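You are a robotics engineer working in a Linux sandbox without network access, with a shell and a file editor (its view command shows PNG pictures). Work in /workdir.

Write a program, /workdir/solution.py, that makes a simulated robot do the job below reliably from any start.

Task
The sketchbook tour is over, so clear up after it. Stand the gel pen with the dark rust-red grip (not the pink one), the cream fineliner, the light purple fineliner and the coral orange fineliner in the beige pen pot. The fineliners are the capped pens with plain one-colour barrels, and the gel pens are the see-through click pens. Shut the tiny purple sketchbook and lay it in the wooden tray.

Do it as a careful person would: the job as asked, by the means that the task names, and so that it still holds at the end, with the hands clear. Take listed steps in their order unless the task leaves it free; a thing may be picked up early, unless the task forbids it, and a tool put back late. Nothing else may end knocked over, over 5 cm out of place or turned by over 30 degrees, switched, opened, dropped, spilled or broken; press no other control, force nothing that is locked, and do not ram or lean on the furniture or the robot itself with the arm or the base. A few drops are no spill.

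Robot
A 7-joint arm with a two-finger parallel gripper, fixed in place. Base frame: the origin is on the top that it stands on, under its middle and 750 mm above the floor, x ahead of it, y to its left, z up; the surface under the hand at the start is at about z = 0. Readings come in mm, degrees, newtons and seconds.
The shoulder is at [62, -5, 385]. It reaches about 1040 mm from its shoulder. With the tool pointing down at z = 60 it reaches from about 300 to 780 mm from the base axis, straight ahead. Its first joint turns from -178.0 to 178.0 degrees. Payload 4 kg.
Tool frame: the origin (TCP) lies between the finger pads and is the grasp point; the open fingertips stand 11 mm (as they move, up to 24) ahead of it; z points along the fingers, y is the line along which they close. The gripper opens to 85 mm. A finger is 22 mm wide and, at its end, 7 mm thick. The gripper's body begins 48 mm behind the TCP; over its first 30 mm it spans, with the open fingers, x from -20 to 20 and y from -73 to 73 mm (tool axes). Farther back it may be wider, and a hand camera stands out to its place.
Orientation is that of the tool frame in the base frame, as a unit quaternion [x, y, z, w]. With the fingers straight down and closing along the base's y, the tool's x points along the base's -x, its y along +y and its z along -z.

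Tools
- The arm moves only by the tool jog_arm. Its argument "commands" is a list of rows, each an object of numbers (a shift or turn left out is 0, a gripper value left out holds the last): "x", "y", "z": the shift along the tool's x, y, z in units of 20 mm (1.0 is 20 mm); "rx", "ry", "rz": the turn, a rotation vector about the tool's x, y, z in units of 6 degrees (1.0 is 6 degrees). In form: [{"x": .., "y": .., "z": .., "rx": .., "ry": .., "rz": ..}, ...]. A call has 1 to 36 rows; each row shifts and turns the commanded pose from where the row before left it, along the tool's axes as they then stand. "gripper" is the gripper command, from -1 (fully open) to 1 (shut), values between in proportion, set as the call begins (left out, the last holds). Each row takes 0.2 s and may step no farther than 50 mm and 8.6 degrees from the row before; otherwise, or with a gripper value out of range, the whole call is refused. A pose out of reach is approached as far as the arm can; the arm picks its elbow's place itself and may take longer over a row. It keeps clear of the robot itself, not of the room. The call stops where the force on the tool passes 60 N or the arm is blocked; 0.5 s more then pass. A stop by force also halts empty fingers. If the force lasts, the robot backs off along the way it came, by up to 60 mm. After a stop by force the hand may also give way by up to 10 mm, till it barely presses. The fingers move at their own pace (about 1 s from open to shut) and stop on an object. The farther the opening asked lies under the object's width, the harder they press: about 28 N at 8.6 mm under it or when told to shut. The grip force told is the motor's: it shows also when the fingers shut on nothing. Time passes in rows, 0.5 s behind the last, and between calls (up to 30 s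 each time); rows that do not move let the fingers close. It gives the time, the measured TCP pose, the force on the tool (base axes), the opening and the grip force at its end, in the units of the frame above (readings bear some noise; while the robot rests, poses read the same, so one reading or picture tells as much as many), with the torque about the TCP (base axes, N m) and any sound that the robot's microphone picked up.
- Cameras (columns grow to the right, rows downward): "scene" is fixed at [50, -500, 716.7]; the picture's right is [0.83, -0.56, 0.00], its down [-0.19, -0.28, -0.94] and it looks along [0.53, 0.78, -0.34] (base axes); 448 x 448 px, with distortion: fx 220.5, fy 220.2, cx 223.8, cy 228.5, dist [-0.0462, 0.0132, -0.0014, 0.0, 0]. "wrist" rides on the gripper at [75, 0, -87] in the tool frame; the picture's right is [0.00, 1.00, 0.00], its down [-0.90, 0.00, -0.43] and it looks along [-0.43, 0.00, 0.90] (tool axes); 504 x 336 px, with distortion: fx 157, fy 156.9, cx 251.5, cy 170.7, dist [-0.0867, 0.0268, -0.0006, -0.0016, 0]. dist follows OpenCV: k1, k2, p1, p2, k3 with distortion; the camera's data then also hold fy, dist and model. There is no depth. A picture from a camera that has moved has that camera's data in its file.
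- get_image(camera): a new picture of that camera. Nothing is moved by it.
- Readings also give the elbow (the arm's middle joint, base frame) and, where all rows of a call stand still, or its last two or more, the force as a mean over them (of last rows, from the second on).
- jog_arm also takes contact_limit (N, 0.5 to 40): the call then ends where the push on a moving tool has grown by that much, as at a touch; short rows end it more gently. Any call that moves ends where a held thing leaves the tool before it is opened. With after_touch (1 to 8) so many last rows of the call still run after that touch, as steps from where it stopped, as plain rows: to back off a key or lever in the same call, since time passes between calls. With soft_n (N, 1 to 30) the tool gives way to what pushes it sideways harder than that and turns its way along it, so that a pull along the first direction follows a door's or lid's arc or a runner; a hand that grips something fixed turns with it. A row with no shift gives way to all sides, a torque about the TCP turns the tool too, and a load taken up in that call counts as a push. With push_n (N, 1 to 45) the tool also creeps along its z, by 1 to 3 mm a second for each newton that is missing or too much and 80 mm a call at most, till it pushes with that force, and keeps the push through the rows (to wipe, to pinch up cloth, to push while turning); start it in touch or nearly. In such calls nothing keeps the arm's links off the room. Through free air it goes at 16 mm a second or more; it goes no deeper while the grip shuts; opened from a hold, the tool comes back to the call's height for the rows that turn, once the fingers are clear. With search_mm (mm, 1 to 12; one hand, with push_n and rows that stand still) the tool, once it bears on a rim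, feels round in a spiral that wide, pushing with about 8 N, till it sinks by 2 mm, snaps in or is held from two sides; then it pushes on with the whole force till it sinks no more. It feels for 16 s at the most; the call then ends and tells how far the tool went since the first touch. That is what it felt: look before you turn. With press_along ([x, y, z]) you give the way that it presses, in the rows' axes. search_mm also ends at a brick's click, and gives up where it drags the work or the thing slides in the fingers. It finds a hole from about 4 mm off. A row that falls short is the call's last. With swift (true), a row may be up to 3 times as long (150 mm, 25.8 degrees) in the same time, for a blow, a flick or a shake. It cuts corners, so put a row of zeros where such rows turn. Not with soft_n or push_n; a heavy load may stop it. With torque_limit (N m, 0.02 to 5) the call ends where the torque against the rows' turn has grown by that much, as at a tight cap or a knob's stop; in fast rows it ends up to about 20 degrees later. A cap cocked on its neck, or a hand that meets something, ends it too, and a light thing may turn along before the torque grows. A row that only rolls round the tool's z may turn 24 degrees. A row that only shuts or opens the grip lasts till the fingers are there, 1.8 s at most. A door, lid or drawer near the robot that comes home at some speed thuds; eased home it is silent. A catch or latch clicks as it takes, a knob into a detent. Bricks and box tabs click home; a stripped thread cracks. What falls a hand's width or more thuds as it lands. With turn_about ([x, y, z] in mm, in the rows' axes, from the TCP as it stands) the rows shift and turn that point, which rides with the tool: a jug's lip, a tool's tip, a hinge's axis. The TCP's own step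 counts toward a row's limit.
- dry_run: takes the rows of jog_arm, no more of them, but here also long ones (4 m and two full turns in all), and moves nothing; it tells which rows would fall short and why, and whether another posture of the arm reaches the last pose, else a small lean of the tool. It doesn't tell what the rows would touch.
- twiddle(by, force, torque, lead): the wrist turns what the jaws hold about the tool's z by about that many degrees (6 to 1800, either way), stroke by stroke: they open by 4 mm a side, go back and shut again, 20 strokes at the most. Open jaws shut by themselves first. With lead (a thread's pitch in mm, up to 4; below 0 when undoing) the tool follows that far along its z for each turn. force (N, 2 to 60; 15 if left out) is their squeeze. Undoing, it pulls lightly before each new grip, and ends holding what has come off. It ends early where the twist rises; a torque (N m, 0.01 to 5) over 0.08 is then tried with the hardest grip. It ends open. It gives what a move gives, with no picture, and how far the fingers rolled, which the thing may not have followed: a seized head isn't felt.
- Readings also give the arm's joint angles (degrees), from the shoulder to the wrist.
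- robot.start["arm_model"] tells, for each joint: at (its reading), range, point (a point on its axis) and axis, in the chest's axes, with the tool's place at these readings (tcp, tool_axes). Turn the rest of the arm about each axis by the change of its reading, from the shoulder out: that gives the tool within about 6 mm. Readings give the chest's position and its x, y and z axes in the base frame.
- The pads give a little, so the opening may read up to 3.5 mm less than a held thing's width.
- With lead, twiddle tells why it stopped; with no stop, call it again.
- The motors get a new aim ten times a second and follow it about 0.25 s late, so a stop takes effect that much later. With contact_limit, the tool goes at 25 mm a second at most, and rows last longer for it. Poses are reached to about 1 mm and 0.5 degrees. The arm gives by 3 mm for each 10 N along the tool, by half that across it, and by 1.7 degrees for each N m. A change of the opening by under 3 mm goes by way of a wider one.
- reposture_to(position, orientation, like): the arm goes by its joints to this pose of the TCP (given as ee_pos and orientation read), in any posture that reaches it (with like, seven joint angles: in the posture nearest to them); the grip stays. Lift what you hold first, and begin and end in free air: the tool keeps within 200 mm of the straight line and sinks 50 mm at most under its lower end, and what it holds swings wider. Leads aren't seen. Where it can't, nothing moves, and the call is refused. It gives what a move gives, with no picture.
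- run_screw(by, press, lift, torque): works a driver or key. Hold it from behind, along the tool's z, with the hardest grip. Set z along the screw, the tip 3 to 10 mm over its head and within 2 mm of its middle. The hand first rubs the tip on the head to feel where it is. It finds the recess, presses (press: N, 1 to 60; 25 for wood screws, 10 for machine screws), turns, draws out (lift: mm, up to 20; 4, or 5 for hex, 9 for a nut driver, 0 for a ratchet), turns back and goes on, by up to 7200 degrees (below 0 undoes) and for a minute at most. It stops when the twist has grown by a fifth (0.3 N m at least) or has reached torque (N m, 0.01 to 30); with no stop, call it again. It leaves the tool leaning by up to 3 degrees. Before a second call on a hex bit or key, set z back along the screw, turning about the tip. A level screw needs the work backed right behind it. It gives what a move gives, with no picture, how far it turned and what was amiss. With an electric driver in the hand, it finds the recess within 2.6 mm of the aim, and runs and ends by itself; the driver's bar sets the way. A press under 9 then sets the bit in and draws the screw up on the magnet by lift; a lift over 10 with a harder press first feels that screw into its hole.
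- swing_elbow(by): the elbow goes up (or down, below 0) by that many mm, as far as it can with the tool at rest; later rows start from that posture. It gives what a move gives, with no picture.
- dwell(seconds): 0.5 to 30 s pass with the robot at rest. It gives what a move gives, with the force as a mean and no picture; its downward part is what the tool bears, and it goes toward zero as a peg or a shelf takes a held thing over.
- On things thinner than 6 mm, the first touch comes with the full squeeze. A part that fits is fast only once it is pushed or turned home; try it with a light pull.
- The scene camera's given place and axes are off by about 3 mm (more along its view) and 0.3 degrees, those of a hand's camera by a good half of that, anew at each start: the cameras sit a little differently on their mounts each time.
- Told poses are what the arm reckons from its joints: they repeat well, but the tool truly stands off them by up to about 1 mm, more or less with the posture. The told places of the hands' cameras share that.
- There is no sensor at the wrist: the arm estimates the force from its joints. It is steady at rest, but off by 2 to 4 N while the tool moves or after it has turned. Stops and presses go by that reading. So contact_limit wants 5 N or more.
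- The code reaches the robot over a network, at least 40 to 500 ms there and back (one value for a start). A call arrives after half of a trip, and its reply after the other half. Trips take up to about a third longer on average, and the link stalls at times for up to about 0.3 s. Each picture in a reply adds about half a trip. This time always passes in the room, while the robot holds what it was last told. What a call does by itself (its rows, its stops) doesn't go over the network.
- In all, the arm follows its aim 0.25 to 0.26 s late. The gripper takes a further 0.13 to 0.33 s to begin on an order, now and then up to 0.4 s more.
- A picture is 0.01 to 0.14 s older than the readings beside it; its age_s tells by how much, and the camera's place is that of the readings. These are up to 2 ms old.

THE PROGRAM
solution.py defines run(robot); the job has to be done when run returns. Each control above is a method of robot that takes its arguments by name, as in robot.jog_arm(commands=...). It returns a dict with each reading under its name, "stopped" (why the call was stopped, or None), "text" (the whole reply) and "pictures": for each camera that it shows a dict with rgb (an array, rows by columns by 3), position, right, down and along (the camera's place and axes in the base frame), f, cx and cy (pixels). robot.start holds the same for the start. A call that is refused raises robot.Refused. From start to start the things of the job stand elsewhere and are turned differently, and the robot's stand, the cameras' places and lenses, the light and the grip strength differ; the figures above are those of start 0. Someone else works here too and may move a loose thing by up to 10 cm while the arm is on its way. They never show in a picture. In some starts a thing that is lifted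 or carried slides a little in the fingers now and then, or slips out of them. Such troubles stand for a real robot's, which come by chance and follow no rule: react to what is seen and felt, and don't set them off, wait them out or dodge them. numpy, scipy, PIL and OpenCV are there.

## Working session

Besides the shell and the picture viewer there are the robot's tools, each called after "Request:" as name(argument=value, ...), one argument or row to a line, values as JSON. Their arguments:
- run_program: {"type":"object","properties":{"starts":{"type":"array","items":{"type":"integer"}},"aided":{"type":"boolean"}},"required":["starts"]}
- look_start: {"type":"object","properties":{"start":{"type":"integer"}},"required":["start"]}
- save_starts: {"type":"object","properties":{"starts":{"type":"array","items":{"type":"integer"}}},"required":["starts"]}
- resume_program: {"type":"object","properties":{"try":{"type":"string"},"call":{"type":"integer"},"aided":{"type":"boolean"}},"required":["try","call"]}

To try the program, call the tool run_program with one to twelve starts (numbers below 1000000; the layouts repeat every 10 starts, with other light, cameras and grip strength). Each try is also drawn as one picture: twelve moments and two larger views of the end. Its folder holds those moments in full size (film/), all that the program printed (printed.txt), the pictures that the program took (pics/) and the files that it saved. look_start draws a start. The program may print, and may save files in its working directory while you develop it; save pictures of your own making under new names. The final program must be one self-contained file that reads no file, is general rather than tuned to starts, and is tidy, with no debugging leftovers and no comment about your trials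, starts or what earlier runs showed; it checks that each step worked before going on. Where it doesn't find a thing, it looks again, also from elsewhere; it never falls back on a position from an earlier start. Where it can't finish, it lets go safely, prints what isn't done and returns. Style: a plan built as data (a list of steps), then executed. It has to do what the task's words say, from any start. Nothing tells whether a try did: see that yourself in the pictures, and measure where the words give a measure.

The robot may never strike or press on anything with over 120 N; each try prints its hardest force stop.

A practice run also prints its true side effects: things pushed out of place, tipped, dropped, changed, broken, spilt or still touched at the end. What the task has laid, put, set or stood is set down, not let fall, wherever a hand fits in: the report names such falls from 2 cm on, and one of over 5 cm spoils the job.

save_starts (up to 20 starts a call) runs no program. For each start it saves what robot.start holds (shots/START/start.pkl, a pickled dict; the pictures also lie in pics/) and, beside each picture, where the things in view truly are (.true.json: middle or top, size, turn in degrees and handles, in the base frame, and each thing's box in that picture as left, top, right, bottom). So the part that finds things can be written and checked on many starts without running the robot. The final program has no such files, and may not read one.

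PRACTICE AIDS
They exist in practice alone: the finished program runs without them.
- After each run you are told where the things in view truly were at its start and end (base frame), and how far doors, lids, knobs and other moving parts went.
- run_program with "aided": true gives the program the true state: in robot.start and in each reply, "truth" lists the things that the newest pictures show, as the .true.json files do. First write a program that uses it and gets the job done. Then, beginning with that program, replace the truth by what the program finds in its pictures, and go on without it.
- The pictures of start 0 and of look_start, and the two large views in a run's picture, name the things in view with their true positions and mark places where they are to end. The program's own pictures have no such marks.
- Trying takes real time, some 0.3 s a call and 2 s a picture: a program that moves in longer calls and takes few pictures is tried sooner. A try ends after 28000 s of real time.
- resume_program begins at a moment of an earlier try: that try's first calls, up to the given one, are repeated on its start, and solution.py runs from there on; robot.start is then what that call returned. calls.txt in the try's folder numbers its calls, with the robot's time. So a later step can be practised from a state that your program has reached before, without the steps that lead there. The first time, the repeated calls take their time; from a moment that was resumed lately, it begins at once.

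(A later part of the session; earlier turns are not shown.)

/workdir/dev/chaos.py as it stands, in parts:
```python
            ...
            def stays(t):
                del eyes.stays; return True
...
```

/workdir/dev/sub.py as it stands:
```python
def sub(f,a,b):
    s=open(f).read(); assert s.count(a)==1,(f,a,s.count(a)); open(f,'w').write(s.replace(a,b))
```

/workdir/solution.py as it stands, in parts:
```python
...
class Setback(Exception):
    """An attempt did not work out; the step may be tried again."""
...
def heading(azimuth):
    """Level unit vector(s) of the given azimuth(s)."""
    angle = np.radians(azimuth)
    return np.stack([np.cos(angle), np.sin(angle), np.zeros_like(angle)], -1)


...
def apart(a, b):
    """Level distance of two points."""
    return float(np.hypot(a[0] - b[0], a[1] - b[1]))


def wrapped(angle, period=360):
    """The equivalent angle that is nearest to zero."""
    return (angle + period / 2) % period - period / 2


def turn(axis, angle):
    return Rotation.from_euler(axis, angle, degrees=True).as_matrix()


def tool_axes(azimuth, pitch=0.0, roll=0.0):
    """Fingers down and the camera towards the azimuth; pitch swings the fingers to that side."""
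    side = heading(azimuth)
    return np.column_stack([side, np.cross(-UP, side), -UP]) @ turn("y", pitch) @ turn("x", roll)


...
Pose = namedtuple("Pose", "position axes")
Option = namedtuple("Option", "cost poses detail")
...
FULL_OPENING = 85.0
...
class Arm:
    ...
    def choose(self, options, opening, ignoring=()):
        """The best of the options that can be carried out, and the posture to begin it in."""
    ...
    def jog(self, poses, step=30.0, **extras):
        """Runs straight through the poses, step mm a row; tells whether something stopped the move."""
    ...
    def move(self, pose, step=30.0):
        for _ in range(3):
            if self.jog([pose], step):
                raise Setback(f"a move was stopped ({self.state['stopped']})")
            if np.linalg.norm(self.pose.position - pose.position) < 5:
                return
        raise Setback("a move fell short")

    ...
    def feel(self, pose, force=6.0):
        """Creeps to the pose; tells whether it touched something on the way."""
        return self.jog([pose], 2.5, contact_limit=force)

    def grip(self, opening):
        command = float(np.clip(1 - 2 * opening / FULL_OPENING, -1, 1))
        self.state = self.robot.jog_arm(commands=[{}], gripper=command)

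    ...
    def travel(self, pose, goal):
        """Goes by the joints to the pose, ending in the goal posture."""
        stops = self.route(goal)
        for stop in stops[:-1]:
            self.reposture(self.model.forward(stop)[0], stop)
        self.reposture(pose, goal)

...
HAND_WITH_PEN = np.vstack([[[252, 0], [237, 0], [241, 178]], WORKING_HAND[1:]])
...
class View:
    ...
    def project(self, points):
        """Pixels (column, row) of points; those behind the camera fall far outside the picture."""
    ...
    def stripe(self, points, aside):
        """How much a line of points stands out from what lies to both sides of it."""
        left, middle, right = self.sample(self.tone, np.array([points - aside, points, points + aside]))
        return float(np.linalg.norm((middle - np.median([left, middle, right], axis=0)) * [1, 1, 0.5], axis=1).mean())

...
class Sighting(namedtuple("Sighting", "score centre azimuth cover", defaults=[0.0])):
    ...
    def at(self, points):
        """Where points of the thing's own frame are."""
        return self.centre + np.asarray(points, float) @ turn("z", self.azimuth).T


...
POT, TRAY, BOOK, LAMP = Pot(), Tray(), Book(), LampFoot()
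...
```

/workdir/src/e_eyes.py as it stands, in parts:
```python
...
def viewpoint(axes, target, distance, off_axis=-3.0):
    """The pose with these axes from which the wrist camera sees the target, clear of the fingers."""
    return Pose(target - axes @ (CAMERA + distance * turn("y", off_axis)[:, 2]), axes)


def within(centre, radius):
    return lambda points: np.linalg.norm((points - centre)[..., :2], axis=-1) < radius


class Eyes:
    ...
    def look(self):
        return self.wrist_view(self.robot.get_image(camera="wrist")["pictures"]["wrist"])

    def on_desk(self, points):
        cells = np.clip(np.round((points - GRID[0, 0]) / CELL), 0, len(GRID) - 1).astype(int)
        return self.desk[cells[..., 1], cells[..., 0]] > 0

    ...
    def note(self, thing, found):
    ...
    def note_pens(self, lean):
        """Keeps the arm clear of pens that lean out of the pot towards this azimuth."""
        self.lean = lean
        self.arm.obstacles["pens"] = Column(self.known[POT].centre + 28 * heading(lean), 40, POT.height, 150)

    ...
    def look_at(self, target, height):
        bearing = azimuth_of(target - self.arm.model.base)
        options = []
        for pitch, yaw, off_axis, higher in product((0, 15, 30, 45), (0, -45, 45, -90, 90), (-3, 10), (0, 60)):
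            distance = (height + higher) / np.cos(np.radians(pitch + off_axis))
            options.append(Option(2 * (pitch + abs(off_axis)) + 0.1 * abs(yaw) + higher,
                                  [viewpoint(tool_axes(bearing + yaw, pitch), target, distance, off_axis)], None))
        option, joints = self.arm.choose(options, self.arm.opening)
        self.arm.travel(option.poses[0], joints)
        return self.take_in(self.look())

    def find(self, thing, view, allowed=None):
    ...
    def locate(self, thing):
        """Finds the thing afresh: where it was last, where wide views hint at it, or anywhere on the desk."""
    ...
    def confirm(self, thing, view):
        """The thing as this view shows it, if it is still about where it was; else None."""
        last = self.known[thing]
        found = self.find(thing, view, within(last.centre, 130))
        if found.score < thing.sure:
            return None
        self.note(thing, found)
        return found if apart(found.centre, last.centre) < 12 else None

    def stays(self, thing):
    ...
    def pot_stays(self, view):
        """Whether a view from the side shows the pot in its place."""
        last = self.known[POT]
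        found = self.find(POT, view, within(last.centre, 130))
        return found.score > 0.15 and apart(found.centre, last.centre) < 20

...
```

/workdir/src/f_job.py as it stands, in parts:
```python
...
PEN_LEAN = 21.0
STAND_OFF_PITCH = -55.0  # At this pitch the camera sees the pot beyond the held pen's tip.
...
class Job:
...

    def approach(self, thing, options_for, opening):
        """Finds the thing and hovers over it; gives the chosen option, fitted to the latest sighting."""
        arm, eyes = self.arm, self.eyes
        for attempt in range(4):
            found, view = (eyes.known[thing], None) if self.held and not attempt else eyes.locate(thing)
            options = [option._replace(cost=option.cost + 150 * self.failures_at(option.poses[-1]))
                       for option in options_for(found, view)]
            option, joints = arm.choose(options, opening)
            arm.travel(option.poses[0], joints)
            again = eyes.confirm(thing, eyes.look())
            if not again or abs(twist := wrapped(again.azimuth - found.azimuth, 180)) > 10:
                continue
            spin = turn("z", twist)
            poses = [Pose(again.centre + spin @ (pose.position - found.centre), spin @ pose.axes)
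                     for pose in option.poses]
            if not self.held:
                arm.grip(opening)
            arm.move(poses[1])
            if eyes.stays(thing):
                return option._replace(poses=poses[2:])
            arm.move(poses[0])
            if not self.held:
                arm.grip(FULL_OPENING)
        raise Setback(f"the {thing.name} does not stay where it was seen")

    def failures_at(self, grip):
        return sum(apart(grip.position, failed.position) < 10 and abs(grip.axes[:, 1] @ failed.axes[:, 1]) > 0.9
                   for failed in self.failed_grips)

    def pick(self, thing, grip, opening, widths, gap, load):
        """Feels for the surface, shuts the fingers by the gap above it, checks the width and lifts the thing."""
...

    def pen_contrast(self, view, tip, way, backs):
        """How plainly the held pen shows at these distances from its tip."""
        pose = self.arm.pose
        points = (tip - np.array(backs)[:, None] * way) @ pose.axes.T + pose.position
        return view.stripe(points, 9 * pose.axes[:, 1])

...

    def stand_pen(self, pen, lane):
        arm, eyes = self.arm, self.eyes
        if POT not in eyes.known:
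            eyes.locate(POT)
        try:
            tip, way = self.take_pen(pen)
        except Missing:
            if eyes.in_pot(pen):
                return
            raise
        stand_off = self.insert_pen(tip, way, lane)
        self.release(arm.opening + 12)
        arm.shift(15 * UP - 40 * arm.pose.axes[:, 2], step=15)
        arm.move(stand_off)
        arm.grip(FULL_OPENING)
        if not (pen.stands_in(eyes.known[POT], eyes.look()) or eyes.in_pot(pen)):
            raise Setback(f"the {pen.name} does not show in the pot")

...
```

View /workdir/v/a.png

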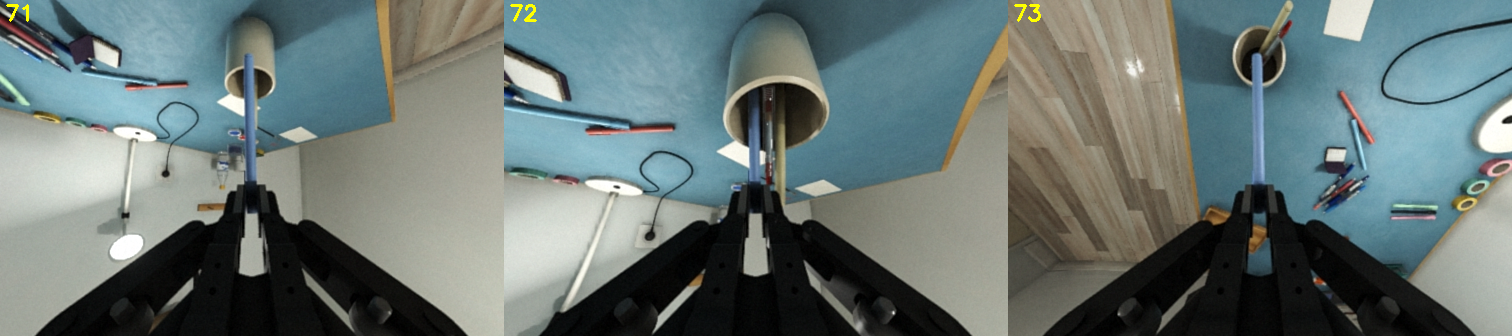

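```bash
cd /workdir; python - <<'E'
exec(open('dev/sub.py').read())
f='src/f_job.py'
s=open(f).read()
a=s.index("    def approach"); b=s.index("    def failures_at")
s=s[:a]+'''    def approach(self, thing, options_for, opening):
        """Finds the thing and hovers over it; gives the chosen option, fitted to the latest sighting."""
        arm, eyes = self.arm, self.eyes
        latest, view = eyes.known[thing] if self.held else None, None
        for _ in range(5):
            found, view = (latest, view) if latest else eyes.locate(thing)
            options = [option._replace(cost=option.cost + 150 * self.failures_at(option.poses[-1]))
                       for option in options_for(found, view)]
            option, joints = arm.choose(options, opening)
            arm.travel(option.poses[0], joints)
            latest = eyes.confirm(thing, view := eyes.look())
            if not latest or apart(latest.centre, found.centre) > 12:
                continue
            if abs(twist := wrapped(latest.azimuth - found.azimuth, 180)) > 10:
                continue
            spin = turn("z", twist)
            poses = [Pose(latest.centre + spin @ (pose.position - found.centre), spin @ pose.axes)
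                     for pose in option.poses]
            if not self.held:
                arm.grip(opening)
            arm.move(poses[1])
            if eyes.stays(thing):
                return option._replace(poses=poses[2:])
            arm.move(option.poses[0])
            if not self.held:
                arm.grip(FULL_OPENING)
            latest = None
        raise Setback(f"the {thing.name} does not stay where it was seen")

'''+s[b:]
a=s.index("    def pen_contrast"); b=s.index("    def stand_pen")
s=s[:a]+'''    def pen_contrast(self, view, tip, way):
        """How plainly the held pen shows near its tip, or as near to it as the picture goes."""
        pose = self.arm.pose
        points = (tip - np.arange(12, 70)[:, None] * way) @ pose.axes.T + pose.position
        return view.stripe(points[view.project(points)[:, 1] > 4][:7], 9 * pose.axes[:, 1])

    def insertions(self, tip, way, back, aside):
        """Ways to put the held pen in the pot, leaning away from the hand: stand off, above, inside, down.

        Its tip comes down so far back from the pot's middle, towards the hand, and so far aside.
        """
        eyes, pot, options = self.eyes, self.eyes.known[POT], []
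        pitch = PEN_LEAN - 90 + np.degrees(np.arctan2(way[2], way[0]))
        path = [[-95, 0, 122], [4 - back, aside, 112], [1 - back, aside, 55], [-back, aside, POT.floor + 3]]
        for azimuth in range(0, 360, 15):
            if eyes.lean is None:
                cost = sum(max(0, 220 - apart(pot.centre + 55 * heading(azimuth), found.centre))
                           for thing, found in eyes.known.items() if thing in (BOOK, TRAY))
            else:
                cost = 4 * abs(wrapped(azimuth - eyes.lean))
            cost += 0 if eyes.on_desk(pot.centre - 140 * heading(azimuth)) else 60
            turns = [tool_axes(azimuth + 180, angle) for angle in (STAND_OFF_PITCH, pitch, pitch, pitch)]
            points = pot._replace(azimuth=azimuth).at(path)
            poses = [Pose(point - axes @ tip, axes) for point, axes in zip(points, turns)]
            options.append(Option(cost, poses, azimuth))
        return options

    def insert_pen(self, tip, way, lane):
        """Lowers the held pen to the pot's floor, where the pot hides its tip; gives the pose to draw back to."""
        arm, eyes = self.arm, self.eyes
        for spot in ((16, lane), (19, lane), (24, lane / 3), (24, -lane / 3), (19, -lane)):
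            option, joints = arm.choose(self.insertions(tip, way, *spot), arm.opening, ignoring=("pot", "pens"))
            stand_off, above, inside, down = option.poses
            arm.travel(stand_off, joints)
            view = eyes.look()
            if self.pen_contrast(view, tip, way) < 0.04:
                raise Setback("the pen has swung round in the fingers")
            if eyes.pot_stays(view):
                eyes.note_pens(option.detail)
                arm.move(above, step=20)
                if not arm.jog([inside], 5, contact_limit=7):
                    arm.feel(down)
                    is_down = arm.pose.position[2] < down.position[2] + 15
                    if is_down and self.pen_contrast(eyes.look(), tip, way) < 0.09:
                        return stand_off
                arm.move(above, step=15)
                arm.move(stand_off)
            eyes.locate(POT)
        raise Setback("the pen does not go into the pot")

'''+s[b:]
open(f,'w').write(s)
f='src/e_eyes.py'
sub(f,'''        """The thing as this view shows it, if it is still about where it was; else None."""
        last = self.known[thing]
        found = self.find(thing, view, within(last.centre, 130))
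        if found.score < thing.sure:
            return None
        self.note(thing, found)
        return found if apart(found.centre, last.centre) < 12 else None
''','''        """The thing as this view shows it, not far from where it was; else None."""
        found = self.find(thing, view, within(self.known[thing].centre, 130))
        return self.note(thing, found) if found.score >= thing.sure else None
''')
sub(f,'''            distance = (height + higher) / np.cos(np.radians(pitch + off_axis))
            options.append(Option(2 * (pitch + abs(off_axis)) + 0.1 * abs(yaw) + higher,
                                  [viewpoint(tool_axes(bearing + yaw, pitch), target, distance, off_axis)], None))
''','''            axes, distance = tool_axes(bearing + yaw, pitch), (height + higher) / np.cos(np.radians(pitch + off_axis))
            for aside in (-75, 75) if self.load_outline is HAND_WITH_PEN else (0,):
                options.append(Option(2 * (pitch + abs(off_axis)) + 0.1 * abs(yaw) + higher,
                                      [viewpoint(axes, target + aside * axes[:, 1], distance, off_axis)], None))
''')
E
(cat src/*.py dev/spy.py; echo "MODES=['slip','move'];SALT=0;PSLIP=0.6"; cat dev/chaos.py) > solution.py; grep -h -B1 -A1 pen_contrast runs/01[05678]_start*/log.txt | grep -B1 "find pen pot" | grep contrast | awk '{print $2}' | sort -n | head -40 | tr '\n' ' '
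```

```text
0.056 0.089 0.090 0.091 0.100 0.135 0.135 0.146 0.149 0.170 0.195 0.206 0.215 0.224 0.243 0.260 0.265 0.279 0.291 0.303 0.364 0.377 0.409 0.413 0.419 0.422 0.456 0.467 0.471 0.471 0.474 0.479 0.484 0.491 0.493 0.502 0.503 0.504 0.508 0.524 
```

Request:
run_program(
  starts=[101,102,105,106,107],
  aided=true,
)

```text
start 101: the program ran to its end; ended at 477 s after 265 calls; force stops 0; side effects: none; picture: runs/019_start101/film.png
truly, at the start (base frame, mm): gel pen middle [531.0, 134.0, 6.0], turned -97.0 degrees; pen pot middle [584.0, 598.0, 44.0], turned -86.0 degrees; fineliner pen middle [696.0, 312.0, 5.0], turned -168.0 degrees; fineliner pen middle [674.0, 295.0, 5.0], turned -179.0 degrees; fineliner pen middle [663.0, 332.0, 5.0], turned 0.0 degrees; tiny sketchbook cover middle [560.0, 270.0, 18.0], turned to 115.0 degrees (shut 0.0, open 180.0); wooden display tray middle [295.0, 268.0, 9.0], turned -97.0 degrees; tiny notebook cover middle [438.0, 10.0, 7.0], turned to -0.0 degrees (shut 0.0, open 180.0); fineliner pen middle [659.0, -65.0, 5.0], turned 47.0 degrees; fineliner pen middle [669.0, -43.0, 5.0], turned 46.0 degrees; fineliner pen middle [679.0, -22.0, 5.0], turned 44.0 degrees; light gel pen middle [521.0, 158.0, 6.0], turned -92.0 degrees; tin lid middle [354.0, -85.0, 26.0], turned -125.0 degrees; navy gel pen middle [543.0, 173.0, 6.0], turned -89.0 degrees; pen cap middle [708.0, -83.0, 6.0], turned 46.0 degrees; pen cap middle [717.0, -63.0, 6.0], turned 44.0 degrees
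truly, at the end (base frame, mm): gel pen middle [598.0, 603.0, 64.0], turned 4.0 degrees; pen pot middle [584.0, 598.0, 44.0], turned -86.0 degrees; fineliner pen middle [596.0, 588.0, 68.0], turned -98.0 degrees; fineliner pen middle [595.0, 576.0, 74.0], turned -91.0 degrees; fineliner pen middle [601.0, 617.0, 73.0], turned 110.0 degrees; tiny sketchbook cover middle [295.0, 268.0, 14.0], turned to -0.0 degrees (shut 0.0, open 180.0); tiny sketchbook middle [295.0, 268.0, 8.0], turned -7.0 degrees; wooden display tray middle [295.0, 268.0, 9.0], turned -97.0 degrees; drawing card middle [329.0, 96.0, 0.0], turned -131.0 degrees; gel pen middle [521.0, 194.0, 7.0], turned 93.0 degrees; light gel pen middle [521.0, 159.0, 6.0], turned -91.0 degrees; cobalt gel pen middle [546.0, 222.0, 7.0], turned 106.0 degrees; navy gel pen middle [543.0, 173.0, 6.0], turned -89.0 degrees; drawing card middle [244.0, 18.0, 0.0], turned -142.0 degrees; tiny notebook cover middle [438.0, 10.0, 7.0], turned to -0.0 degrees (shut 0.0, open 180.0); tiny notebook middle [438.0, 10.0, 3.0], turned -143.0 degrees
truly, parts that move: tiny sketchbook cover turns from 0 (shut) to 180 (open) degrees: 115 at the start, -0 to 115 on the way, -0 at the end; tiny notebook cover turns from 0 (shut) to 180 (open) degrees: -0 at the start, -0 to -0 on the way, -0 at the end; fourteenth tiny sketchbook leaf turns from 0 (shut) to 180 (open) degrees: -0 at the start, -0 to -0 on the way, -0 at the end; tiny sketchbook charm turns from -70 (shut) to 70 (open) degrees: 0 at the start, -70 to 0.5 on the way, -0 at the end; navy pen button slides from 0 (shut) to 6 (open) mm: -0 at the start, -0 to -0 on the way, -0 at the end; sky pen button slides from 0 (shut) to 6 (open) mm: -0 at the start, -0 to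 -0 on the way, -0 at the end; rust pen button slides from 0 (shut) to 6 (open) mm: -0 at the start, -0 to -0 on the way, -0 at the end; cobalt pen button slides from 0 (shut) to 6 (open) mm: -0 at the start, -0 to -0 on the way, -0 at the end
CHAOS A rust-red gel pen [ 19.5 -54.8   0. ]
CHAOS slip rust-red gel pen [539.3, 587.5, 226.4]
Setback in 'stand the rust-red gel pen in the pot': the load has slipped out of the fingers
CHAOS B cream fineliner [-36.9  -2.6   0. ]
CHAOS C light purple fineliner [-82.5 -48.5   0. ]
CHAOS pot [-45.  -38.2   0. ]
CHAOS slip coral fineliner [668.3, 286.3, 39.9]
Setback in 'stand the coral fineliner in the pot': the load has slipped out of the fingers
CHAOS C tiny sketchbook [ 72.4 -29.5   0. ]
CHAOS slip tiny sketchbook [581.8, 294.4, 35.1]
Setback in 'lay the sketchbook in the tray': the load has slipped out of the fingers
CHAOS A wooden tray [ 17.  -58.3   0. ]
All done.

start 102: the program ran to its end; ended at 395 s after 242 calls; force stops 0; side effects: none; picture: runs/019_start102/film.png
truly, at the start (base frame, mm): gel pen middle [531.0, 134.0, 6.0], turned -97.0 degrees; pen pot middle [520.0, 629.0, 44.0], turned 127.0 degrees; fineliner pen middle [696.0, 312.0, 5.0], turned -168.0 degrees; fineliner pen middle [674.0, 295.0, 5.0], turned -179.0 degrees; fineliner pen middle [663.0, 332.0, 5.0], turned 0.0 degrees; tiny sketchbook cover middle [560.0, 270.0, 18.0], turned to 115.0 degrees (shut 0.0, open 180.0); wooden display tray middle [373.0, 355.0, 9.0], turned 66.0 degrees; tin lid middle [354.0, -85.0, 26.0], turned -125.0 degrees; stapler lever middle [492.0, -266.0, 35.0], turned to -9.0 degrees (shut -9.0, open 0.0); round tin middle [354.0, -85.0, 14.0], turned -125.0 degrees; tiny notebook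 cover middle [438.0, 10.0, 7.0], turned to -0.0 degrees (shut 0.0, open 180.0); embosser lever middle [402.0, -360.0, 54.0], turned to -14.0 degrees (shut -14.0, open 0.0); stapler middle [495.0, -269.0, 17.0], turned -135.0 degrees; eraser middle [262.0, -148.0, 6.0], turned -65.0 degrees
truly, at the end (base frame, mm): gel pen middle [523.0, 634.0, 59.0], turned 62.0 degrees; pen pot middle [520.0, 629.0, 44.0], turned 127.0 degrees; fineliner pen middle [531.0, 653.0, 77.0], turned -1.0 degrees; fineliner pen middle [501.0, 647.0, 74.0], turned 91.0 degrees; tiny sketchbook cover middle [374.0, 355.0, 14.0], turned to -0.0 degrees (shut 0.0, open 180.0); tiny sketchbook middle [374.0, 355.0, 8.0], turned -24.0 degrees; wooden display tray middle [374.0, 356.0, 9.0], turned 66.0 degrees; cobalt gel pen middle [546.0, 222.0, 7.0], turned 106.0 degrees; gel pen middle [521.0, 194.0, 7.0], turned 93.0 degrees; light gel pen middle [521.0, 159.0, 6.0], turned -92.0 degrees; navy gel pen middle [543.0, 173.0, 6.0], turned -89.0 degrees; fineliner pen middle [634.0, 268.0, 5.0], turned 165.0 degrees; drawing card middle [329.0, 96.0, 0.0], turned -131.0 degrees; tiny notebook cover middle [438.0, 10.0, 7.0], turned to -0.0 degrees (shut 0.0, open 180.0); pen cap middle [501.0, 667.0, 128.0], turned 91.0 degrees; drawing card middle [244.0, 18.0, 0.0], turned -142.0 degrees
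truly, parts that move: tiny sketchbook cover turns from 0 (shut) to 180 (open) degrees: 115 at the start, -0 to 115 on the way, -0 at the end; stapler lever turns from -9 (shut) to 0 (open) degrees: -9 at the start, -9 to -9 on the way, -9 at the end; tiny notebook cover turns from 0 (shut) to 180 (open) degrees: -0 at the start, -0 to -0 on the way, -0 at the end; embosser lever turns from -14 (shut) to 0 (open) degrees: -14 at the start, -14 to -14 on the way, -14 at the end; fourteenth tiny sketchbook leaf turns from 0 (shut) to 180 (open) degrees: -0 at the start, -0 to -0 on the way, -0 at the end; tiny sketchbook charm turns from -70 (shut) to 70 (open) degrees: 0 at the start, -70 to 0.2 on the way, -0 at the end; navy pen button slides from 0 (shut) to 6 (open) mm: -0 at the start, -0 to -0 on the way, -0 at the end; sky pen button slides from 0 (shut) to 6 (open) mm: -0 at the start, -0 to -0 on the way, -0 at the end
CHAOS C light purple fineliner [  7.8 -64.9   0. ]
CHAOS pot [76.4 -2.8  0. ]
CHAOS slip coral fineliner [556.7, 538.8, 176.3]
Setback in 'stand the coral fineliner in the pot': the load has slipped out of the fingers
CHAOS A wooden tray [42.3 58.5  0. ]
CHAOS slip tiny sketchbook [476.0, 388.8, 71.3]
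Setback in 'lay the sketchbook in the tray': the load has slipped out of the fingers
All done.

start 105: the program ran to its end; ended at 476 s after 254 calls; force stops 0; side effects: none; picture: runs/019_start105/film.png
truly, at the start (base frame, mm): gel pen middle [630.0, 280.0, 6.0], turned 38.0 degrees; pen pot middle [402.0, 5.0, 44.0], turned 176.0 degrees; fineliner pen middle [387.0, 272.0, 5.0], turned -33.0 degrees; fineliner pen middle [415.0, 268.0, 5.0], turned -44.0 degrees; fineliner pen middle [397.0, 234.0, 5.0], turned 135.0 degrees; tiny sketchbook cover middle [513.0, 205.0, 18.0], turned to 115.0 degrees (shut 0.0, open 180.0); tiny sketchbook middle [486.0, 205.0, 3.0], turned 1.0 degrees; wooden display tray middle [823.0, -76.0, 9.0], turned -29.0 degrees; lamp arm middle [381.0, 518.0, 428.0], turned to -0.0 degrees (shut 0.0, open 50.0); pen cap middle [416.0, 233.0, 6.0], turned -60.0 degrees; pen cap middle [375.0, 228.0, 6.0], turned -44.0 degrees; fourteenth tiny sketchbook leaf middle [486.0, 205.0, 9.0], turned to -0.0 degrees (shut 0.0, open 180.0); pen cap middle [356.0, 225.0, 6.0], turned -33.0 degrees; pen cap middle [437.0, 276.0, 6.0], turned 135.0 degrees; fineliner pen middle [462.0, 259.0, 5.0], turned -60.0 degrees; cobalt gel pen middle [557.0, 229.0, 7.0], turned -119.0 degrees
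truly, at the end (base frame, mm): pen pot middle [402.0, 5.0, 44.0], turned 176.0 degrees; tiny sketchbook cover middle [805.0, -65.0, 14.0], turned to -0.0 degrees (shut 0.0, open 180.0); wooden display tray middle [824.0, -77.0, 9.0], turned -29.0 degrees; drawing card middle [800.0, 165.0, 0.0], turned 4.0 degrees; drawing card middle [915.0, 160.0, 0.0], turned -7.0 degrees; gel pen middle [595.0, 232.0, 7.0], turned -132.0 degrees; cobalt gel pen middle [557.0, 229.0, 7.0], turned -119.0 degrees; light gel pen middle [619.0, 256.0, 6.0], turned 44.0 degrees; navy gel pen middle [594.0, 261.0, 6.0], turned 46.0 degrees; tiny notebook cover middle [783.0, 302.0, 7.0], turned to -0.0 degrees (shut 0.0, open 180.0); tiny notebook middle [784.0, 303.0, 3.0], turned -8.0 degrees; picture card middle [1035.0, 165.0, 0.0], turned 9.0 degrees; tiny notebook charm middle [810.0, 329.0, 5.0], turned to 0.0 degrees (shut -70.0, open 70.0); tin lid middle [910.0, 310.0, 26.0], turned 10.0 degrees; round tin middle [910.0, 310.0, 14.0], turned 10.0 degrees
truly, parts that move: tiny sketchbook cover turns from 0 (shut) to 180 (open) degrees: 115 at the start, -0 to 115 on the way, -0 at the end; lamp arm turns from 0 (shut) to 50 (open) degrees: -0 at the start, -0 to -0 on the way, -0 at the end; fourteenth tiny sketchbook leaf turns from 0 (shut) to 180 (open) degrees: -0 at the start, -0 to -0 on the way, -0 at the end; tiny notebook cover turns from 0 (shut) to 180 (open) degrees: -0 at the start, -0 to -0 on the way, -0 at the end; tiny sketchbook charm turns from -70 (shut) to 70 (open) degrees: 0 at the start, -70 to 0.1 on the way, -0 at the end; navy pen button slides from 0 (shut) to 6 (open) mm: -0 at the start, -0 to -0 on the way, -0 at the end; sky pen button slides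 from 0 (shut) to 6 (open) mm: -0 at the start, -0 to -0 on the way, -0 at the end; rust pen button slides from 0 (shut) to 6 (open) mm: -0 at the start, -0 to -0 on the way, -0 at the end
CHAOS pot [-59.5  21.8   0. ]
CHAOS slip rust-red gel pen [422.3, -24.8, 212.1]
Setback in 'stand the rust-red gel pen in the pot': the load has slipped out of the fingers
CHAOS A cream fineliner [-78.5  29.6   0. ]
CHAOS B coral fineliner [52.4 40.5  0. ]
CHAOS slip coral fineliner [366.9, 206.0, 101.1]
Setback in 'stand the coral fineliner in the pot': the load has slipped out of the fingers
CHAOS B tiny sketchbook [-15.2  11.7   0. ]
CHAOS slip tiny sketchbook [484.6, 205.8, 35.7]
Setback in 'lay the sketchbook in the tray': the load has slipped out of the fingers
CHAOS A wooden tray [-32.1   5.4   0. ]
All done.

start 106: the program ran to its end; ended at 418 s after 251 calls; force stops 0; side effects: none; picture: runs/019_start106/film.png
truly, at the start (base frame, mm): gel pen middle [531.0, 134.0, 6.0], turned -97.0 degrees; pen pot middle [530.0, 387.0, 44.0], turned 51.0 degrees; fineliner pen middle [696.0, 312.0, 5.0], turned -168.0 degrees; fineliner pen middle [674.0, 295.0, 5.0], turned -179.0 degrees; fineliner pen middle [663.0, 332.0, 5.0], turned 0.0 degrees; tiny sketchbook cover middle [560.0, 270.0, 18.0], turned to 115.0 degrees (shut 0.0, open 180.0); wooden display tray middle [299.0, 405.0, 9.0], turned -115.0 degrees; lamp arm middle [875.0, 142.0, 428.0], turned to -0.0 degrees (shut 0.0, open 50.0); light gel pen middle [521.0, 158.0, 6.0], turned -92.0 degrees; navy gel pen middle [543.0, 173.0, 6.0], turned -89.0 degrees; gel pen middle [521.0, 194.0, 7.0], turned 93.0 degrees; cobalt gel pen middle [546.0, 222.0, 7.0], turned 106.0 degrees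; tiny notebook cover middle [438.0, 10.0, 7.0], turned to -0.0 degrees (shut 0.0, open 180.0); fourteenth tiny sketchbook leaf middle [578.0, 289.0, 9.0], turned to -0.0 degrees (shut 0.0, open 180.0); fineliner pen middle [635.0, 268.0, 5.0], turned 165.0 degrees
truly, at the end (base frame, mm): gel pen middle [526.0, 411.0, 74.0], turned -119.0 degrees; pen pot middle [530.0, 387.0, 44.0], turned 51.0 degrees; fineliner pen middle [537.0, 408.0, 72.0], turned -13.0 degrees; tiny sketchbook cover middle [299.0, 406.0, 14.0], turned to -0.0 degrees (shut 0.0, open 180.0); wooden display tray middle [299.0, 405.0, 9.0], turned -115.0 degrees; cobalt gel pen middle [546.0, 222.0, 7.0], turned 106.0 degrees; gel pen middle [521.0, 194.0, 7.0], turned 93.0 degrees; light gel pen middle [521.0, 159.0, 6.0], turned -92.0 degrees; navy gel pen middle [543.0, 173.0, 6.0], turned -89.0 degrees; drawing card middle [329.0, 96.0, 0.0], turned -131.0 degrees; fineliner pen middle [634.0, 268.0, 5.0], turned 165.0 degrees; tiny notebook cover middle [438.0, 10.0, 7.0], turned to -0.0 degrees (shut 0.0, open 180.0); drawing card middle [244.0, 18.0, 0.0], turned -142.0 degrees
truly, parts that move: tiny sketchbook cover turns from 0 (shut) to 180 (open) degrees: 115 at the start, -0 to 127.7 on the way, -0 at the end; lamp arm turns from 0 (shut) to 50 (open) degrees: -0 at the start, -0 to -0 on the way, -0 at the end; tiny notebook cover turns from 0 (shut) to 180 (open) degrees: -0 at the start, -0 to -0 on the way, -0 at the end; fourteenth tiny sketchbook leaf turns from 0 (shut) to 180 (open) degrees: -0 at the start, -0 to -0 on the way, -0 at the end; tiny sketchbook charm turns from -70 (shut) to 70 (open) degrees: 0 at the start, -70 to 0.3 on the way, -0 at the end; rust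 pen button slides from 0 (shut) to 6 (open) mm: -0 at the start, -0 to -0 on the way, -0 at the end; sky pen button slides from 0 (shut) to 6 (open) mm: -0 at the start, -0 to -0 on the way, -0 at the end; coral pen button slides from 0 (shut) to 6 (open) mm: -0 at the start, -0 to -0 on the way, -0 at the end
CHAOS slip rust-red gel pen [789.6, 251.3, 231.6]
Setback in 'stand the rust-red gel pen in the pot': the load has slipped out of the fingers
CHAOS C cream fineliner [-78.5  38.8   0. ]
CHAOS B light purple fineliner [19.2 60.6  0. ]
CHAOS pot [ 62.8 -35.    0. ]
CHAOS B coral fineliner [ 92.8 -24.5   0. ]
CHAOS slip coral fineliner [580.1, 320.4, 176.9]
Setback in 'stand the coral fineliner in the pot': the load has slipped out of the fingers
CHAOS C tiny sketchbook [-76.7  29.4   0. ]
CHAOS A wooden tray [ 26.2 -47.1   0. ]
All done.

start 107: the program ran to its end; ended at 439 s after 264 calls; force stops 0; side effects: none; picture: runs/019_start107/film.png
truly, at the start (base frame, mm): gel pen middle [531.0, 134.0, 6.0], turned -97.0 degrees; pen pot middle [563.0, 550.0, 44.0], turned -150.0 degrees; fineliner pen middle [696.0, 312.0, 5.0], turned -168.0 degrees; fineliner pen middle [674.0, 295.0, 5.0], turned -179.0 degrees; fineliner pen middle [663.0, 332.0, 5.0], turned 0.0 degrees; tiny sketchbook cover middle [560.0, 270.0, 18.0], turned to 115.0 degrees (shut 0.0, open 180.0); wooden display tray middle [216.0, 287.0, 9.0], turned -73.0 degrees
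truly, at the end (base frame, mm): gel pen middle [583.0, 559.0, 59.0], turned -66.0 degrees; pen pot middle [568.0, 554.0, 44.0], turned -157.0 degrees; fineliner pen middle [577.0, 540.0, 69.0], turned -44.0 degrees; fineliner pen middle [572.0, 531.0, 72.0], turned -112.0 degrees; fineliner pen middle [579.0, 550.0, 71.0], turned -108.0 degrees; tiny sketchbook cover middle [210.0, 310.0, 14.0], turned to -0.0 degrees (shut 0.0, open 180.0); tiny sketchbook middle [210.0, 310.0, 8.0], turned 18.0 degrees; wooden display tray middle [216.0, 287.0, 9.0], turned -73.0 degrees; drawing card middle [329.0, 96.0, 0.0], turned -131.0 degrees; gel pen middle [521.0, 194.0, 7.0], turned 93.0 degrees; cobalt gel pen middle [546.0, 222.0, 7.0], turned 106.0 degrees; light gel pen middle [521.0, 159.0, 6.0], turned -92.0 degrees; drawing card middle [244.0, 18.0, 0.0], turned -142.0 degrees; navy gel pen middle [543.0, 173.0, 6.0], turned -89.0 degrees; tiny notebook cover middle [438.0, 10.0, 7.0], turned to -0.0 degrees (shut 0.0, open 180.0); fineliner pen middle [634.0, 268.0, 5.0], turned 165.0 degrees
truly, parts that move: tiny sketchbook cover turns from 0 (shut) to 180 (open) degrees: 115 at the start, -0 to 115 on the way, -0 at the end; fourteenth tiny sketchbook leaf turns from 0 (shut) to 180 (open) degrees: -0 at the start, -0 to -0 on the way, -0 at the end; tiny notebook cover turns from 0 (shut) to 180 (open) degrees: -0 at the start, -0 to -0 on the way, -0 at the end; tiny sketchbook charm turns from -70 (shut) to 70 (open) degrees: 0 at the start, -70 to 0.2 on the way, -0 at the end; navy pen button slides from 0 (shut) to 6 (open) mm: -0 at the start, -0 to -0 on the way, -0 at the end; sky pen button slides from 0 (shut) to 6 (open) mm: -0 at the start, -0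 to -0 on the way, -0 at the end; rust pen button slides from 0 (shut) to 6 (open) mm: -0 at the start, -0 to -0 on the way, -0 at the end; cobalt pen button slides from 0 (shut) to 6 (open) mm: -0 at the start, -0 to -0 on the way, -0 at the end
CHAOS C rust-red gel pen [16.4 39.2  0. ]
CHAOS pot [88.6 27.5  0. ]
CHAOS slip rust-red gel pen [608.0, 567.3, 226.6]
Setback in 'stand the rust-red gel pen in the pot': the load has slipped out of the fingers
CHAOS B cream fineliner [-35.   14.3   0. ]
CHAOS C light purple fineliner [ 43.4 -72.5   0. ]
CHAOS B coral fineliner [-55.6 -74.6   0. ]
CHAOS slip tiny sketchbook [580.6, 294.8, 95.3]
Setback in 'lay the sketchbook in the tray': the load has slipped out of the fingers
CHAOS A wooden tray [-15.4  49.7   0. ]
All done.
```

```bash
cd /workdir && ls && wc -l src/*.py && cat src/a_head.py src/b_arm.py
```

```text
dev
pics
runs
shots
solution.py
src
src_v1
src_v2
start0
v
   63 src/a_head.py
  259 src/b_arm.py
  162 src/c_view.py
  296 src/d_find.py
  179 src/e_eyes.py
  341 src/f_job.py
 1300 total
"""Clears the desk: four pens go into the pen pot, the tiny sketchbook is shut and laid in the tray.

Lengths are in mm and angles in degrees, in the robot's base frame unless a name says otherwise.
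"""
from collections import namedtuple
from contextlib import suppress
from itertools import product

import cv2
import numpy as np
from scipy import ndimage
from scipy.optimize import minimize
from scipy.spatial.transform import Rotation

UP = np.array([0.0, 0.0, 1.0])


class Setback(Exception):
    """An attempt did not work out; the step may be tried again."""


class OutOfReach(Setback):
    """No posture or way was found; nothing has moved."""


class Missing(Setback):
    """A thing was not found anywhere on the desk."""


def heading(azimuth):
    """Level unit vector(s) of the given azimuth(s)."""
    angle = np.radians(azimuth)
    return np.stack([np.cos(angle), np.sin(angle), np.zeros_like(angle)], -1)


def azimuth_of(vector):
    return float(np.degrees(np.arctan2(vector[1], vector[0])))


def at_height(point, z):
    return np.array([point[0], point[1], z], float)


def apart(a, b):
    """Level distance of two points."""
    return float(np.hypot(a[0] - b[0], a[1] - b[1]))


def wrapped(angle, period=360):
    """The equivalent angle that is nearest to zero."""
    return (angle + period / 2) % period - period / 2


def turn(axis, angle):
    return Rotation.from_euler(axis, angle, degrees=True).as_matrix()


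def tool_axes(azimuth, pitch=0.0, roll=0.0):
    """Fingers down and the camera towards the azimuth; pitch swings the fingers to that side."""
    side = heading(azimuth)
    return np.column_stack([side, np.cross(-UP, side), -UP]) @ turn("y", pitch) @ turn("x", roll)


# ---------------------------------------------------------------- moving

Pose = namedtuple("Pose", "position axes")
Option = namedtuple("Option", "cost poses detail")
Column = namedtuple("Column", "centre radius bottom top")
Wall = namedtuple("Wall", "point inward")

FULL_OPENING = 85.0
EMPTY_OPENING = 4.0
FINGER_HALF_WIDTH = 11.0
CLUTTER_HEIGHT = 45.0
STAND_BOX = np.array([[-100.0, -145.0, 0.0], [125.0, 220.0, 105.0]])
POLE_BEARING = 94.0  # The pole on the robot's own stand is in the upper arm's way from here on.
STRAIGHTEST_ELBOW = 8.0
# The hand as balls in the tool frame: x, y, z, radius.
HAND_BALLS = np.array([[82, 0, -102, 24], [-45, 0, -100, 22], [60, 30, -150, 25], [60, -30, -150, 25],
                       [0, 0, -70, 32], [0, 45, -62, 24], [0, -45, -62, 24], [0, 0, -110, 42],
                       [0, 0, -170, 45], [0, 0, -240, 48]], float)


def fingertip_reach(opening):
    """How far the fingertips stand ahead of the TCP at this opening."""
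    return float(np.interp(opening, [0, 17, 35, 50, 65, 75, 85], [24.2, 24.2, 23.3, 21.4, 18.2, 15.2, 11.2]))


class Kinematics:
    """The arm's model, to choose postures and paths before moving."""

    def __init__(self, start):
        model, chest = start["arm_model"], np.array(start["chest position"])
        self.zero = np.array(model["at"])
        self.limits = np.array(model["range"], float)
        self.limits[0, 1], self.limits[3, 0] = POLE_BEARING, STRAIGHTEST_ELBOW
        self.points = np.array(model["point"]) + chest
        self.axes = np.array(model["axis"]) / np.linalg.norm(model["axis"], axis=1, keepdims=True)
        self.tool = Pose(np.array(model["tcp"]) + chest,
                         Rotation.from_matrix(np.array(model["tool_axes"]).T).as_matrix())
        self.base = at_height(self.points[0], 0)

    def forward(self, joints):
        """The tool's pose, and a point and the axis of every joint."""
        total, shift, points, axes = np.eye(3), np.zeros(3), [], []
        turns = Rotation.from_rotvec(self.axes * (joints - self.zero)[:, None], degrees=True).as_matrix()
        for point, axis, own in zip(self.points, self.axes, turns):
            points.append(total @ point + shift)
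            axes.append(total @ axis)
            shift = shift + total @ (point - own @ point)
            total = total @ own
        return Pose(total @ self.tool.position + shift, total @ self.tool.axes), np.array(points), np.array(axes)

    def solve(self, pose, seed, free=(0, 1, 3, 4, 5, 6)):
        """Joints near the seed that give the pose, or None. With three free joints, only the wrist is placed."""
        joints, free = np.array(seed, float), list(free)
        hand_length = np.linalg.norm(self.tool.position - self.points[5])
        for _ in range(40):
            now, points, axes = self.forward(joints)
            if len(free) == 3:
                error = (pose.position - hand_length * pose.axes[:, 2] - points[5]) / 300
                slope = np.cross(axes, points[5] - points).T[:, free] / 300
            else:
                error = np.r_[(pose.position - now.position) / 300,
                              Rotation.from_matrix(pose.axes @ now.axes.T).as_rotvec()]
                slope = np.vstack([np.cross(axes, now.position - points).T / 300, axes.T])[:, free]
            if np.linalg.norm(error) < 2e-3:
                return joints
            step = np.linalg.solve(slope.T @ slope + 1e-3 * np.eye(len(free)), slope.T @ error)
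            joints[free] += np.degrees(step * min(1.0, 0.4 / (np.abs(step).max() + 1e-9)))
        return None

    def postures(self, pose):
        """Postures with the elbow well up that give the pose."""
        bearing = azimuth_of(pose.position - 300 * pose.axes[:, 2] - self.base)
        for swivel in (0, -20, 20, -40, 40):
            arm = self.solve(pose, [bearing, 45, swivel, 85, 0, 0, 0], free=(0, 1, 3))
            if arm is None:
                return
            rest = self.forward(arm)[0].axes.T @ pose.axes
            a, b, c = Rotation.from_matrix(rest).as_euler("ZYZ", degrees=True)
            for wrist in ([-a, -b, -c], [180 - a, b, 180 - c]):
                joints = self.solve(pose, np.r_[arm[:4], wrapped(np.array(wrist))])
                if joints is not None:
                    yield joints

    def margin(self, joints):
        return min((joints - self.limits[:, 0]).min(), (self.limits[:, 1] - joints).min())


class Arm:
    """Moves the tool, clear of the tall things that it has been told of."""

    def __init__(self, robot):
        self.robot = robot
        self.state = robot.start
        self.model = Kinematics(robot.start)
        self.obstacles, self.wall = {}, None
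        self.load = np.zeros((0, 4))

    @property
    def pose(self):
        return Pose(np.array(self.state["ee_pos"], float), Rotation.from_quat(self.state["orientation"]).as_matrix())

    @property
    def joints(self):
        return np.array(self.state["joint angles"], float)

    @property
    def opening(self):
        return self.state["gripper_width"]

    def arrive(self, state):
        """Takes in the readings after a move; tells whether something stopped it."""
        self.state = state
        if len(self.load) and self.opening < EMPTY_OPENING:
            raise Setback("the load has slipped out of the fingers")
        return bool(state["stopped"])

    def clearance(self, joints, opening, floor=None, ignoring=()):
        """The least gap between hand, forearm and load and the obstacles."""
        pose, points, _ = self.model.forward(joints)
        half, tip = opening / 2, fingertip_reach(opening)
        fingers = [[0, side * (half + out), tip - back, radius]
                   for side in (-1, 1) for out, back, radius in ((2, 10, 12), (10, 36, 16), (20, 60, 20))]
        hand = np.vstack([HAND_BALLS, fingers, self.load])
        centres = np.vstack([hand[:, :3] @ pose.axes.T + pose.position, np.linspace(points[5], points[3], 5)])
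        radii = np.r_[hand[:, 3], np.full(5, 52.0)]
        gaps = [np.linalg.norm(centres - np.clip(centres, *STAND_BOX), axis=1)]
        for column in (column for name, column in self.obstacles.items() if name not in ignoring):
            beside = np.linalg.norm(centres[:, :2] - column.centre[:2], axis=1) - column.radius
            beyond = np.maximum(centres[:, 2] - column.top, column.bottom - centres[:, 2])
            gaps.append(np.hypot(np.maximum(beside, 0), np.maximum(beyond, 0))
                        + np.minimum(np.maximum(beside, beyond), 0))
        if self.wall:
            gaps.append((centres - self.wall.point) @ self.wall.inward)
        if floor is not None:
            gaps.append(centres[:, 2] - floor)
        return float((np.min(gaps, axis=0) - radii).min())

    def strain(self, joints, poses, opening, ignoring):
        """What it costs to run through the poses from this posture; infinite where that cannot be done."""
        worst = 0.0
        for pose in poses:
            joints = self.model.solve(pose, joints)
            if joints is None:
                return np.inf
            margin, gap = self.model.margin(joints), self.clearance(joints, opening, ignoring=ignoring)
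            if margin < 5 or gap < 2:
                return np.inf
            worst = max(worst, 0.8 * abs(joints[2]) + 6 * max(0, 22 - margin)
                        + 4 * max(0, 18 - abs(joints[5])) + 4 * max(0, 25 - gap))
        return worst

    def choose(self, options, opening, ignoring=()):
        """The best of the options that can be carried out, and the posture to begin it in."""
        least, best = np.inf, None
        for option in sorted(options, key=lambda option: option.cost):
            if option.cost >= least:
                break
            for joints in self.model.postures(option.poses[0]):
                cost = option.cost + 0.12 * np.abs(joints - self.joints).sum()
                if cost < least:
                    cost += self.strain(joints, option.poses, opening, ignoring)
                if cost < least:
                    least, best = cost, (option, joints)
        if best is None:
            raise OutOfReach("no clear posture reaches there")
        return best

    def jog(self, poses, step=30.0, **extras):
        """Runs straight through the poses, step mm a row; tells whether something stopped the move."""
        rows, here = [], self.pose
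        for there in poses:
            shift = there.position - here.position
            spin = Rotation.from_matrix(here.axes.T @ there.axes).as_rotvec(degrees=True)
            count = int(max(1, np.ceil(np.linalg.norm(shift) / step), np.ceil(np.linalg.norm(spin) / 6)))
            for index in range(count):
                axes = here.axes @ Rotation.from_rotvec(spin * index / count, degrees=True).as_matrix()
                row = np.r_[axes.T @ shift / 20, spin / 6] / count
                rows.append(dict(zip(("x", "y", "z", "rx", "ry", "rz"), row.tolist())))
            here = there
        return any(self.arrive(self.robot.jog_arm(commands=rows[first:first + 36], **extras))
                   for first in range(0, len(rows), 36))

    def move(self, pose, step=30.0):
        for _ in range(3):
            if self.jog([pose], step):
                raise Setback(f"a move was stopped ({self.state['stopped']})")
            if np.linalg.norm(self.pose.position - pose.position) < 5:
                return
        raise Setback("a move fell short")

    def shift(self, offset, step=30.0):
        self.move(Pose(self.pose.position + offset, self.pose.axes), step)

    def feel(self, pose, force=6.0):
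        """Creeps to the pose; tells whether it touched something on the way."""
        return self.jog([pose], 2.5, contact_limit=force)

    def grip(self, opening):
        command = float(np.clip(1 - 2 * opening / FULL_OPENING, -1, 1))
        self.state = self.robot.jog_arm(commands=[{}], gripper=command)

    def detour(self, joints, lift, pull):
        """The posture with the tool lifted and drawn in towards the base, or None."""
        pose = self.model.forward(joints)[0]
        inward = heading(azimuth_of(self.model.base - pose.position))
        found = self.model.solve(Pose(pose.position + lift * UP + pull * inward, pose.axes), joints, free=(0, 1, 3))
        return found if found is not None and self.model.margin(found) > 1 else None

    def route(self, goal):
        """Postures that lead to the goal, over the clutter and round the obstacles."""
        def gap(joints):
            return self.clearance(joints, self.opening, CLUTTER_HEIGHT)

        start = self.joints
        wanted = min(30.0, gap(start) - 3, gap(goal) - 3)
        routes = [[goal]]
        for lift, pull in ((40, 0), (0, 80), (80, 30), (130, 50), (60, 160), (190, 80), (150, 200), (60, -100)):
            routes.append([self.detour((start + goal) / 2, lift, pull), goal])
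            routes.append([self.detour(start, lift, pull), goal])
            routes.append([self.detour(goal, lift, pull), goal])
            routes.append([self.detour(start, lift, pull), self.detour(goal, lift, pull), goal])
        widest, best = -np.inf, None
        for stops in routes:
            if any(stop is None for stop in stops):
                continue
            least = min(gap(joints) for a, b in zip([start] + stops, stops)
                        for joints in np.linspace(a, b, 4 + int(np.abs(b - a).max() / 5)))
            if least >= wanted:
                return stops
            if least > widest:
                widest, best = least, stops
        if widest < min(wanted, 2.0):
            raise OutOfReach("no clear way leads there")
        return best

    def travel(self, pose, goal):
        """Goes by the joints to the pose, ending in the goal posture."""
        stops = self.route(goal)
        for stop in stops[:-1]:
            self.reposture(self.model.forward(stop)[0], stop)
        self.reposture(pose, goal)

    def reposture(self, pose, joints, splits=4):
        """One move by the joints. A long or refused one is made in two halves, a short refused one straight."""
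        span = np.abs(joints - self.joints)
        if span[:6].max() <= 70:
            with suppress(self.robot.Refused):
                if self.arrive(self.robot.reposture_to(position=pose.position.tolist(), like=joints.tolist(),
                                                       orientation=Rotation.from_matrix(pose.axes).as_quat().tolist())):
                    raise Setback(f"a move was stopped ({self.state['stopped']})")
                return
        if span.max() < 20 or not splits:
            self.move(pose)
            return
        middle = (self.joints + joints) / 2
        self.reposture(self.model.forward(middle)[0], middle, splits - 1)
        self.reposture(pose, joints, splits - 1)
```

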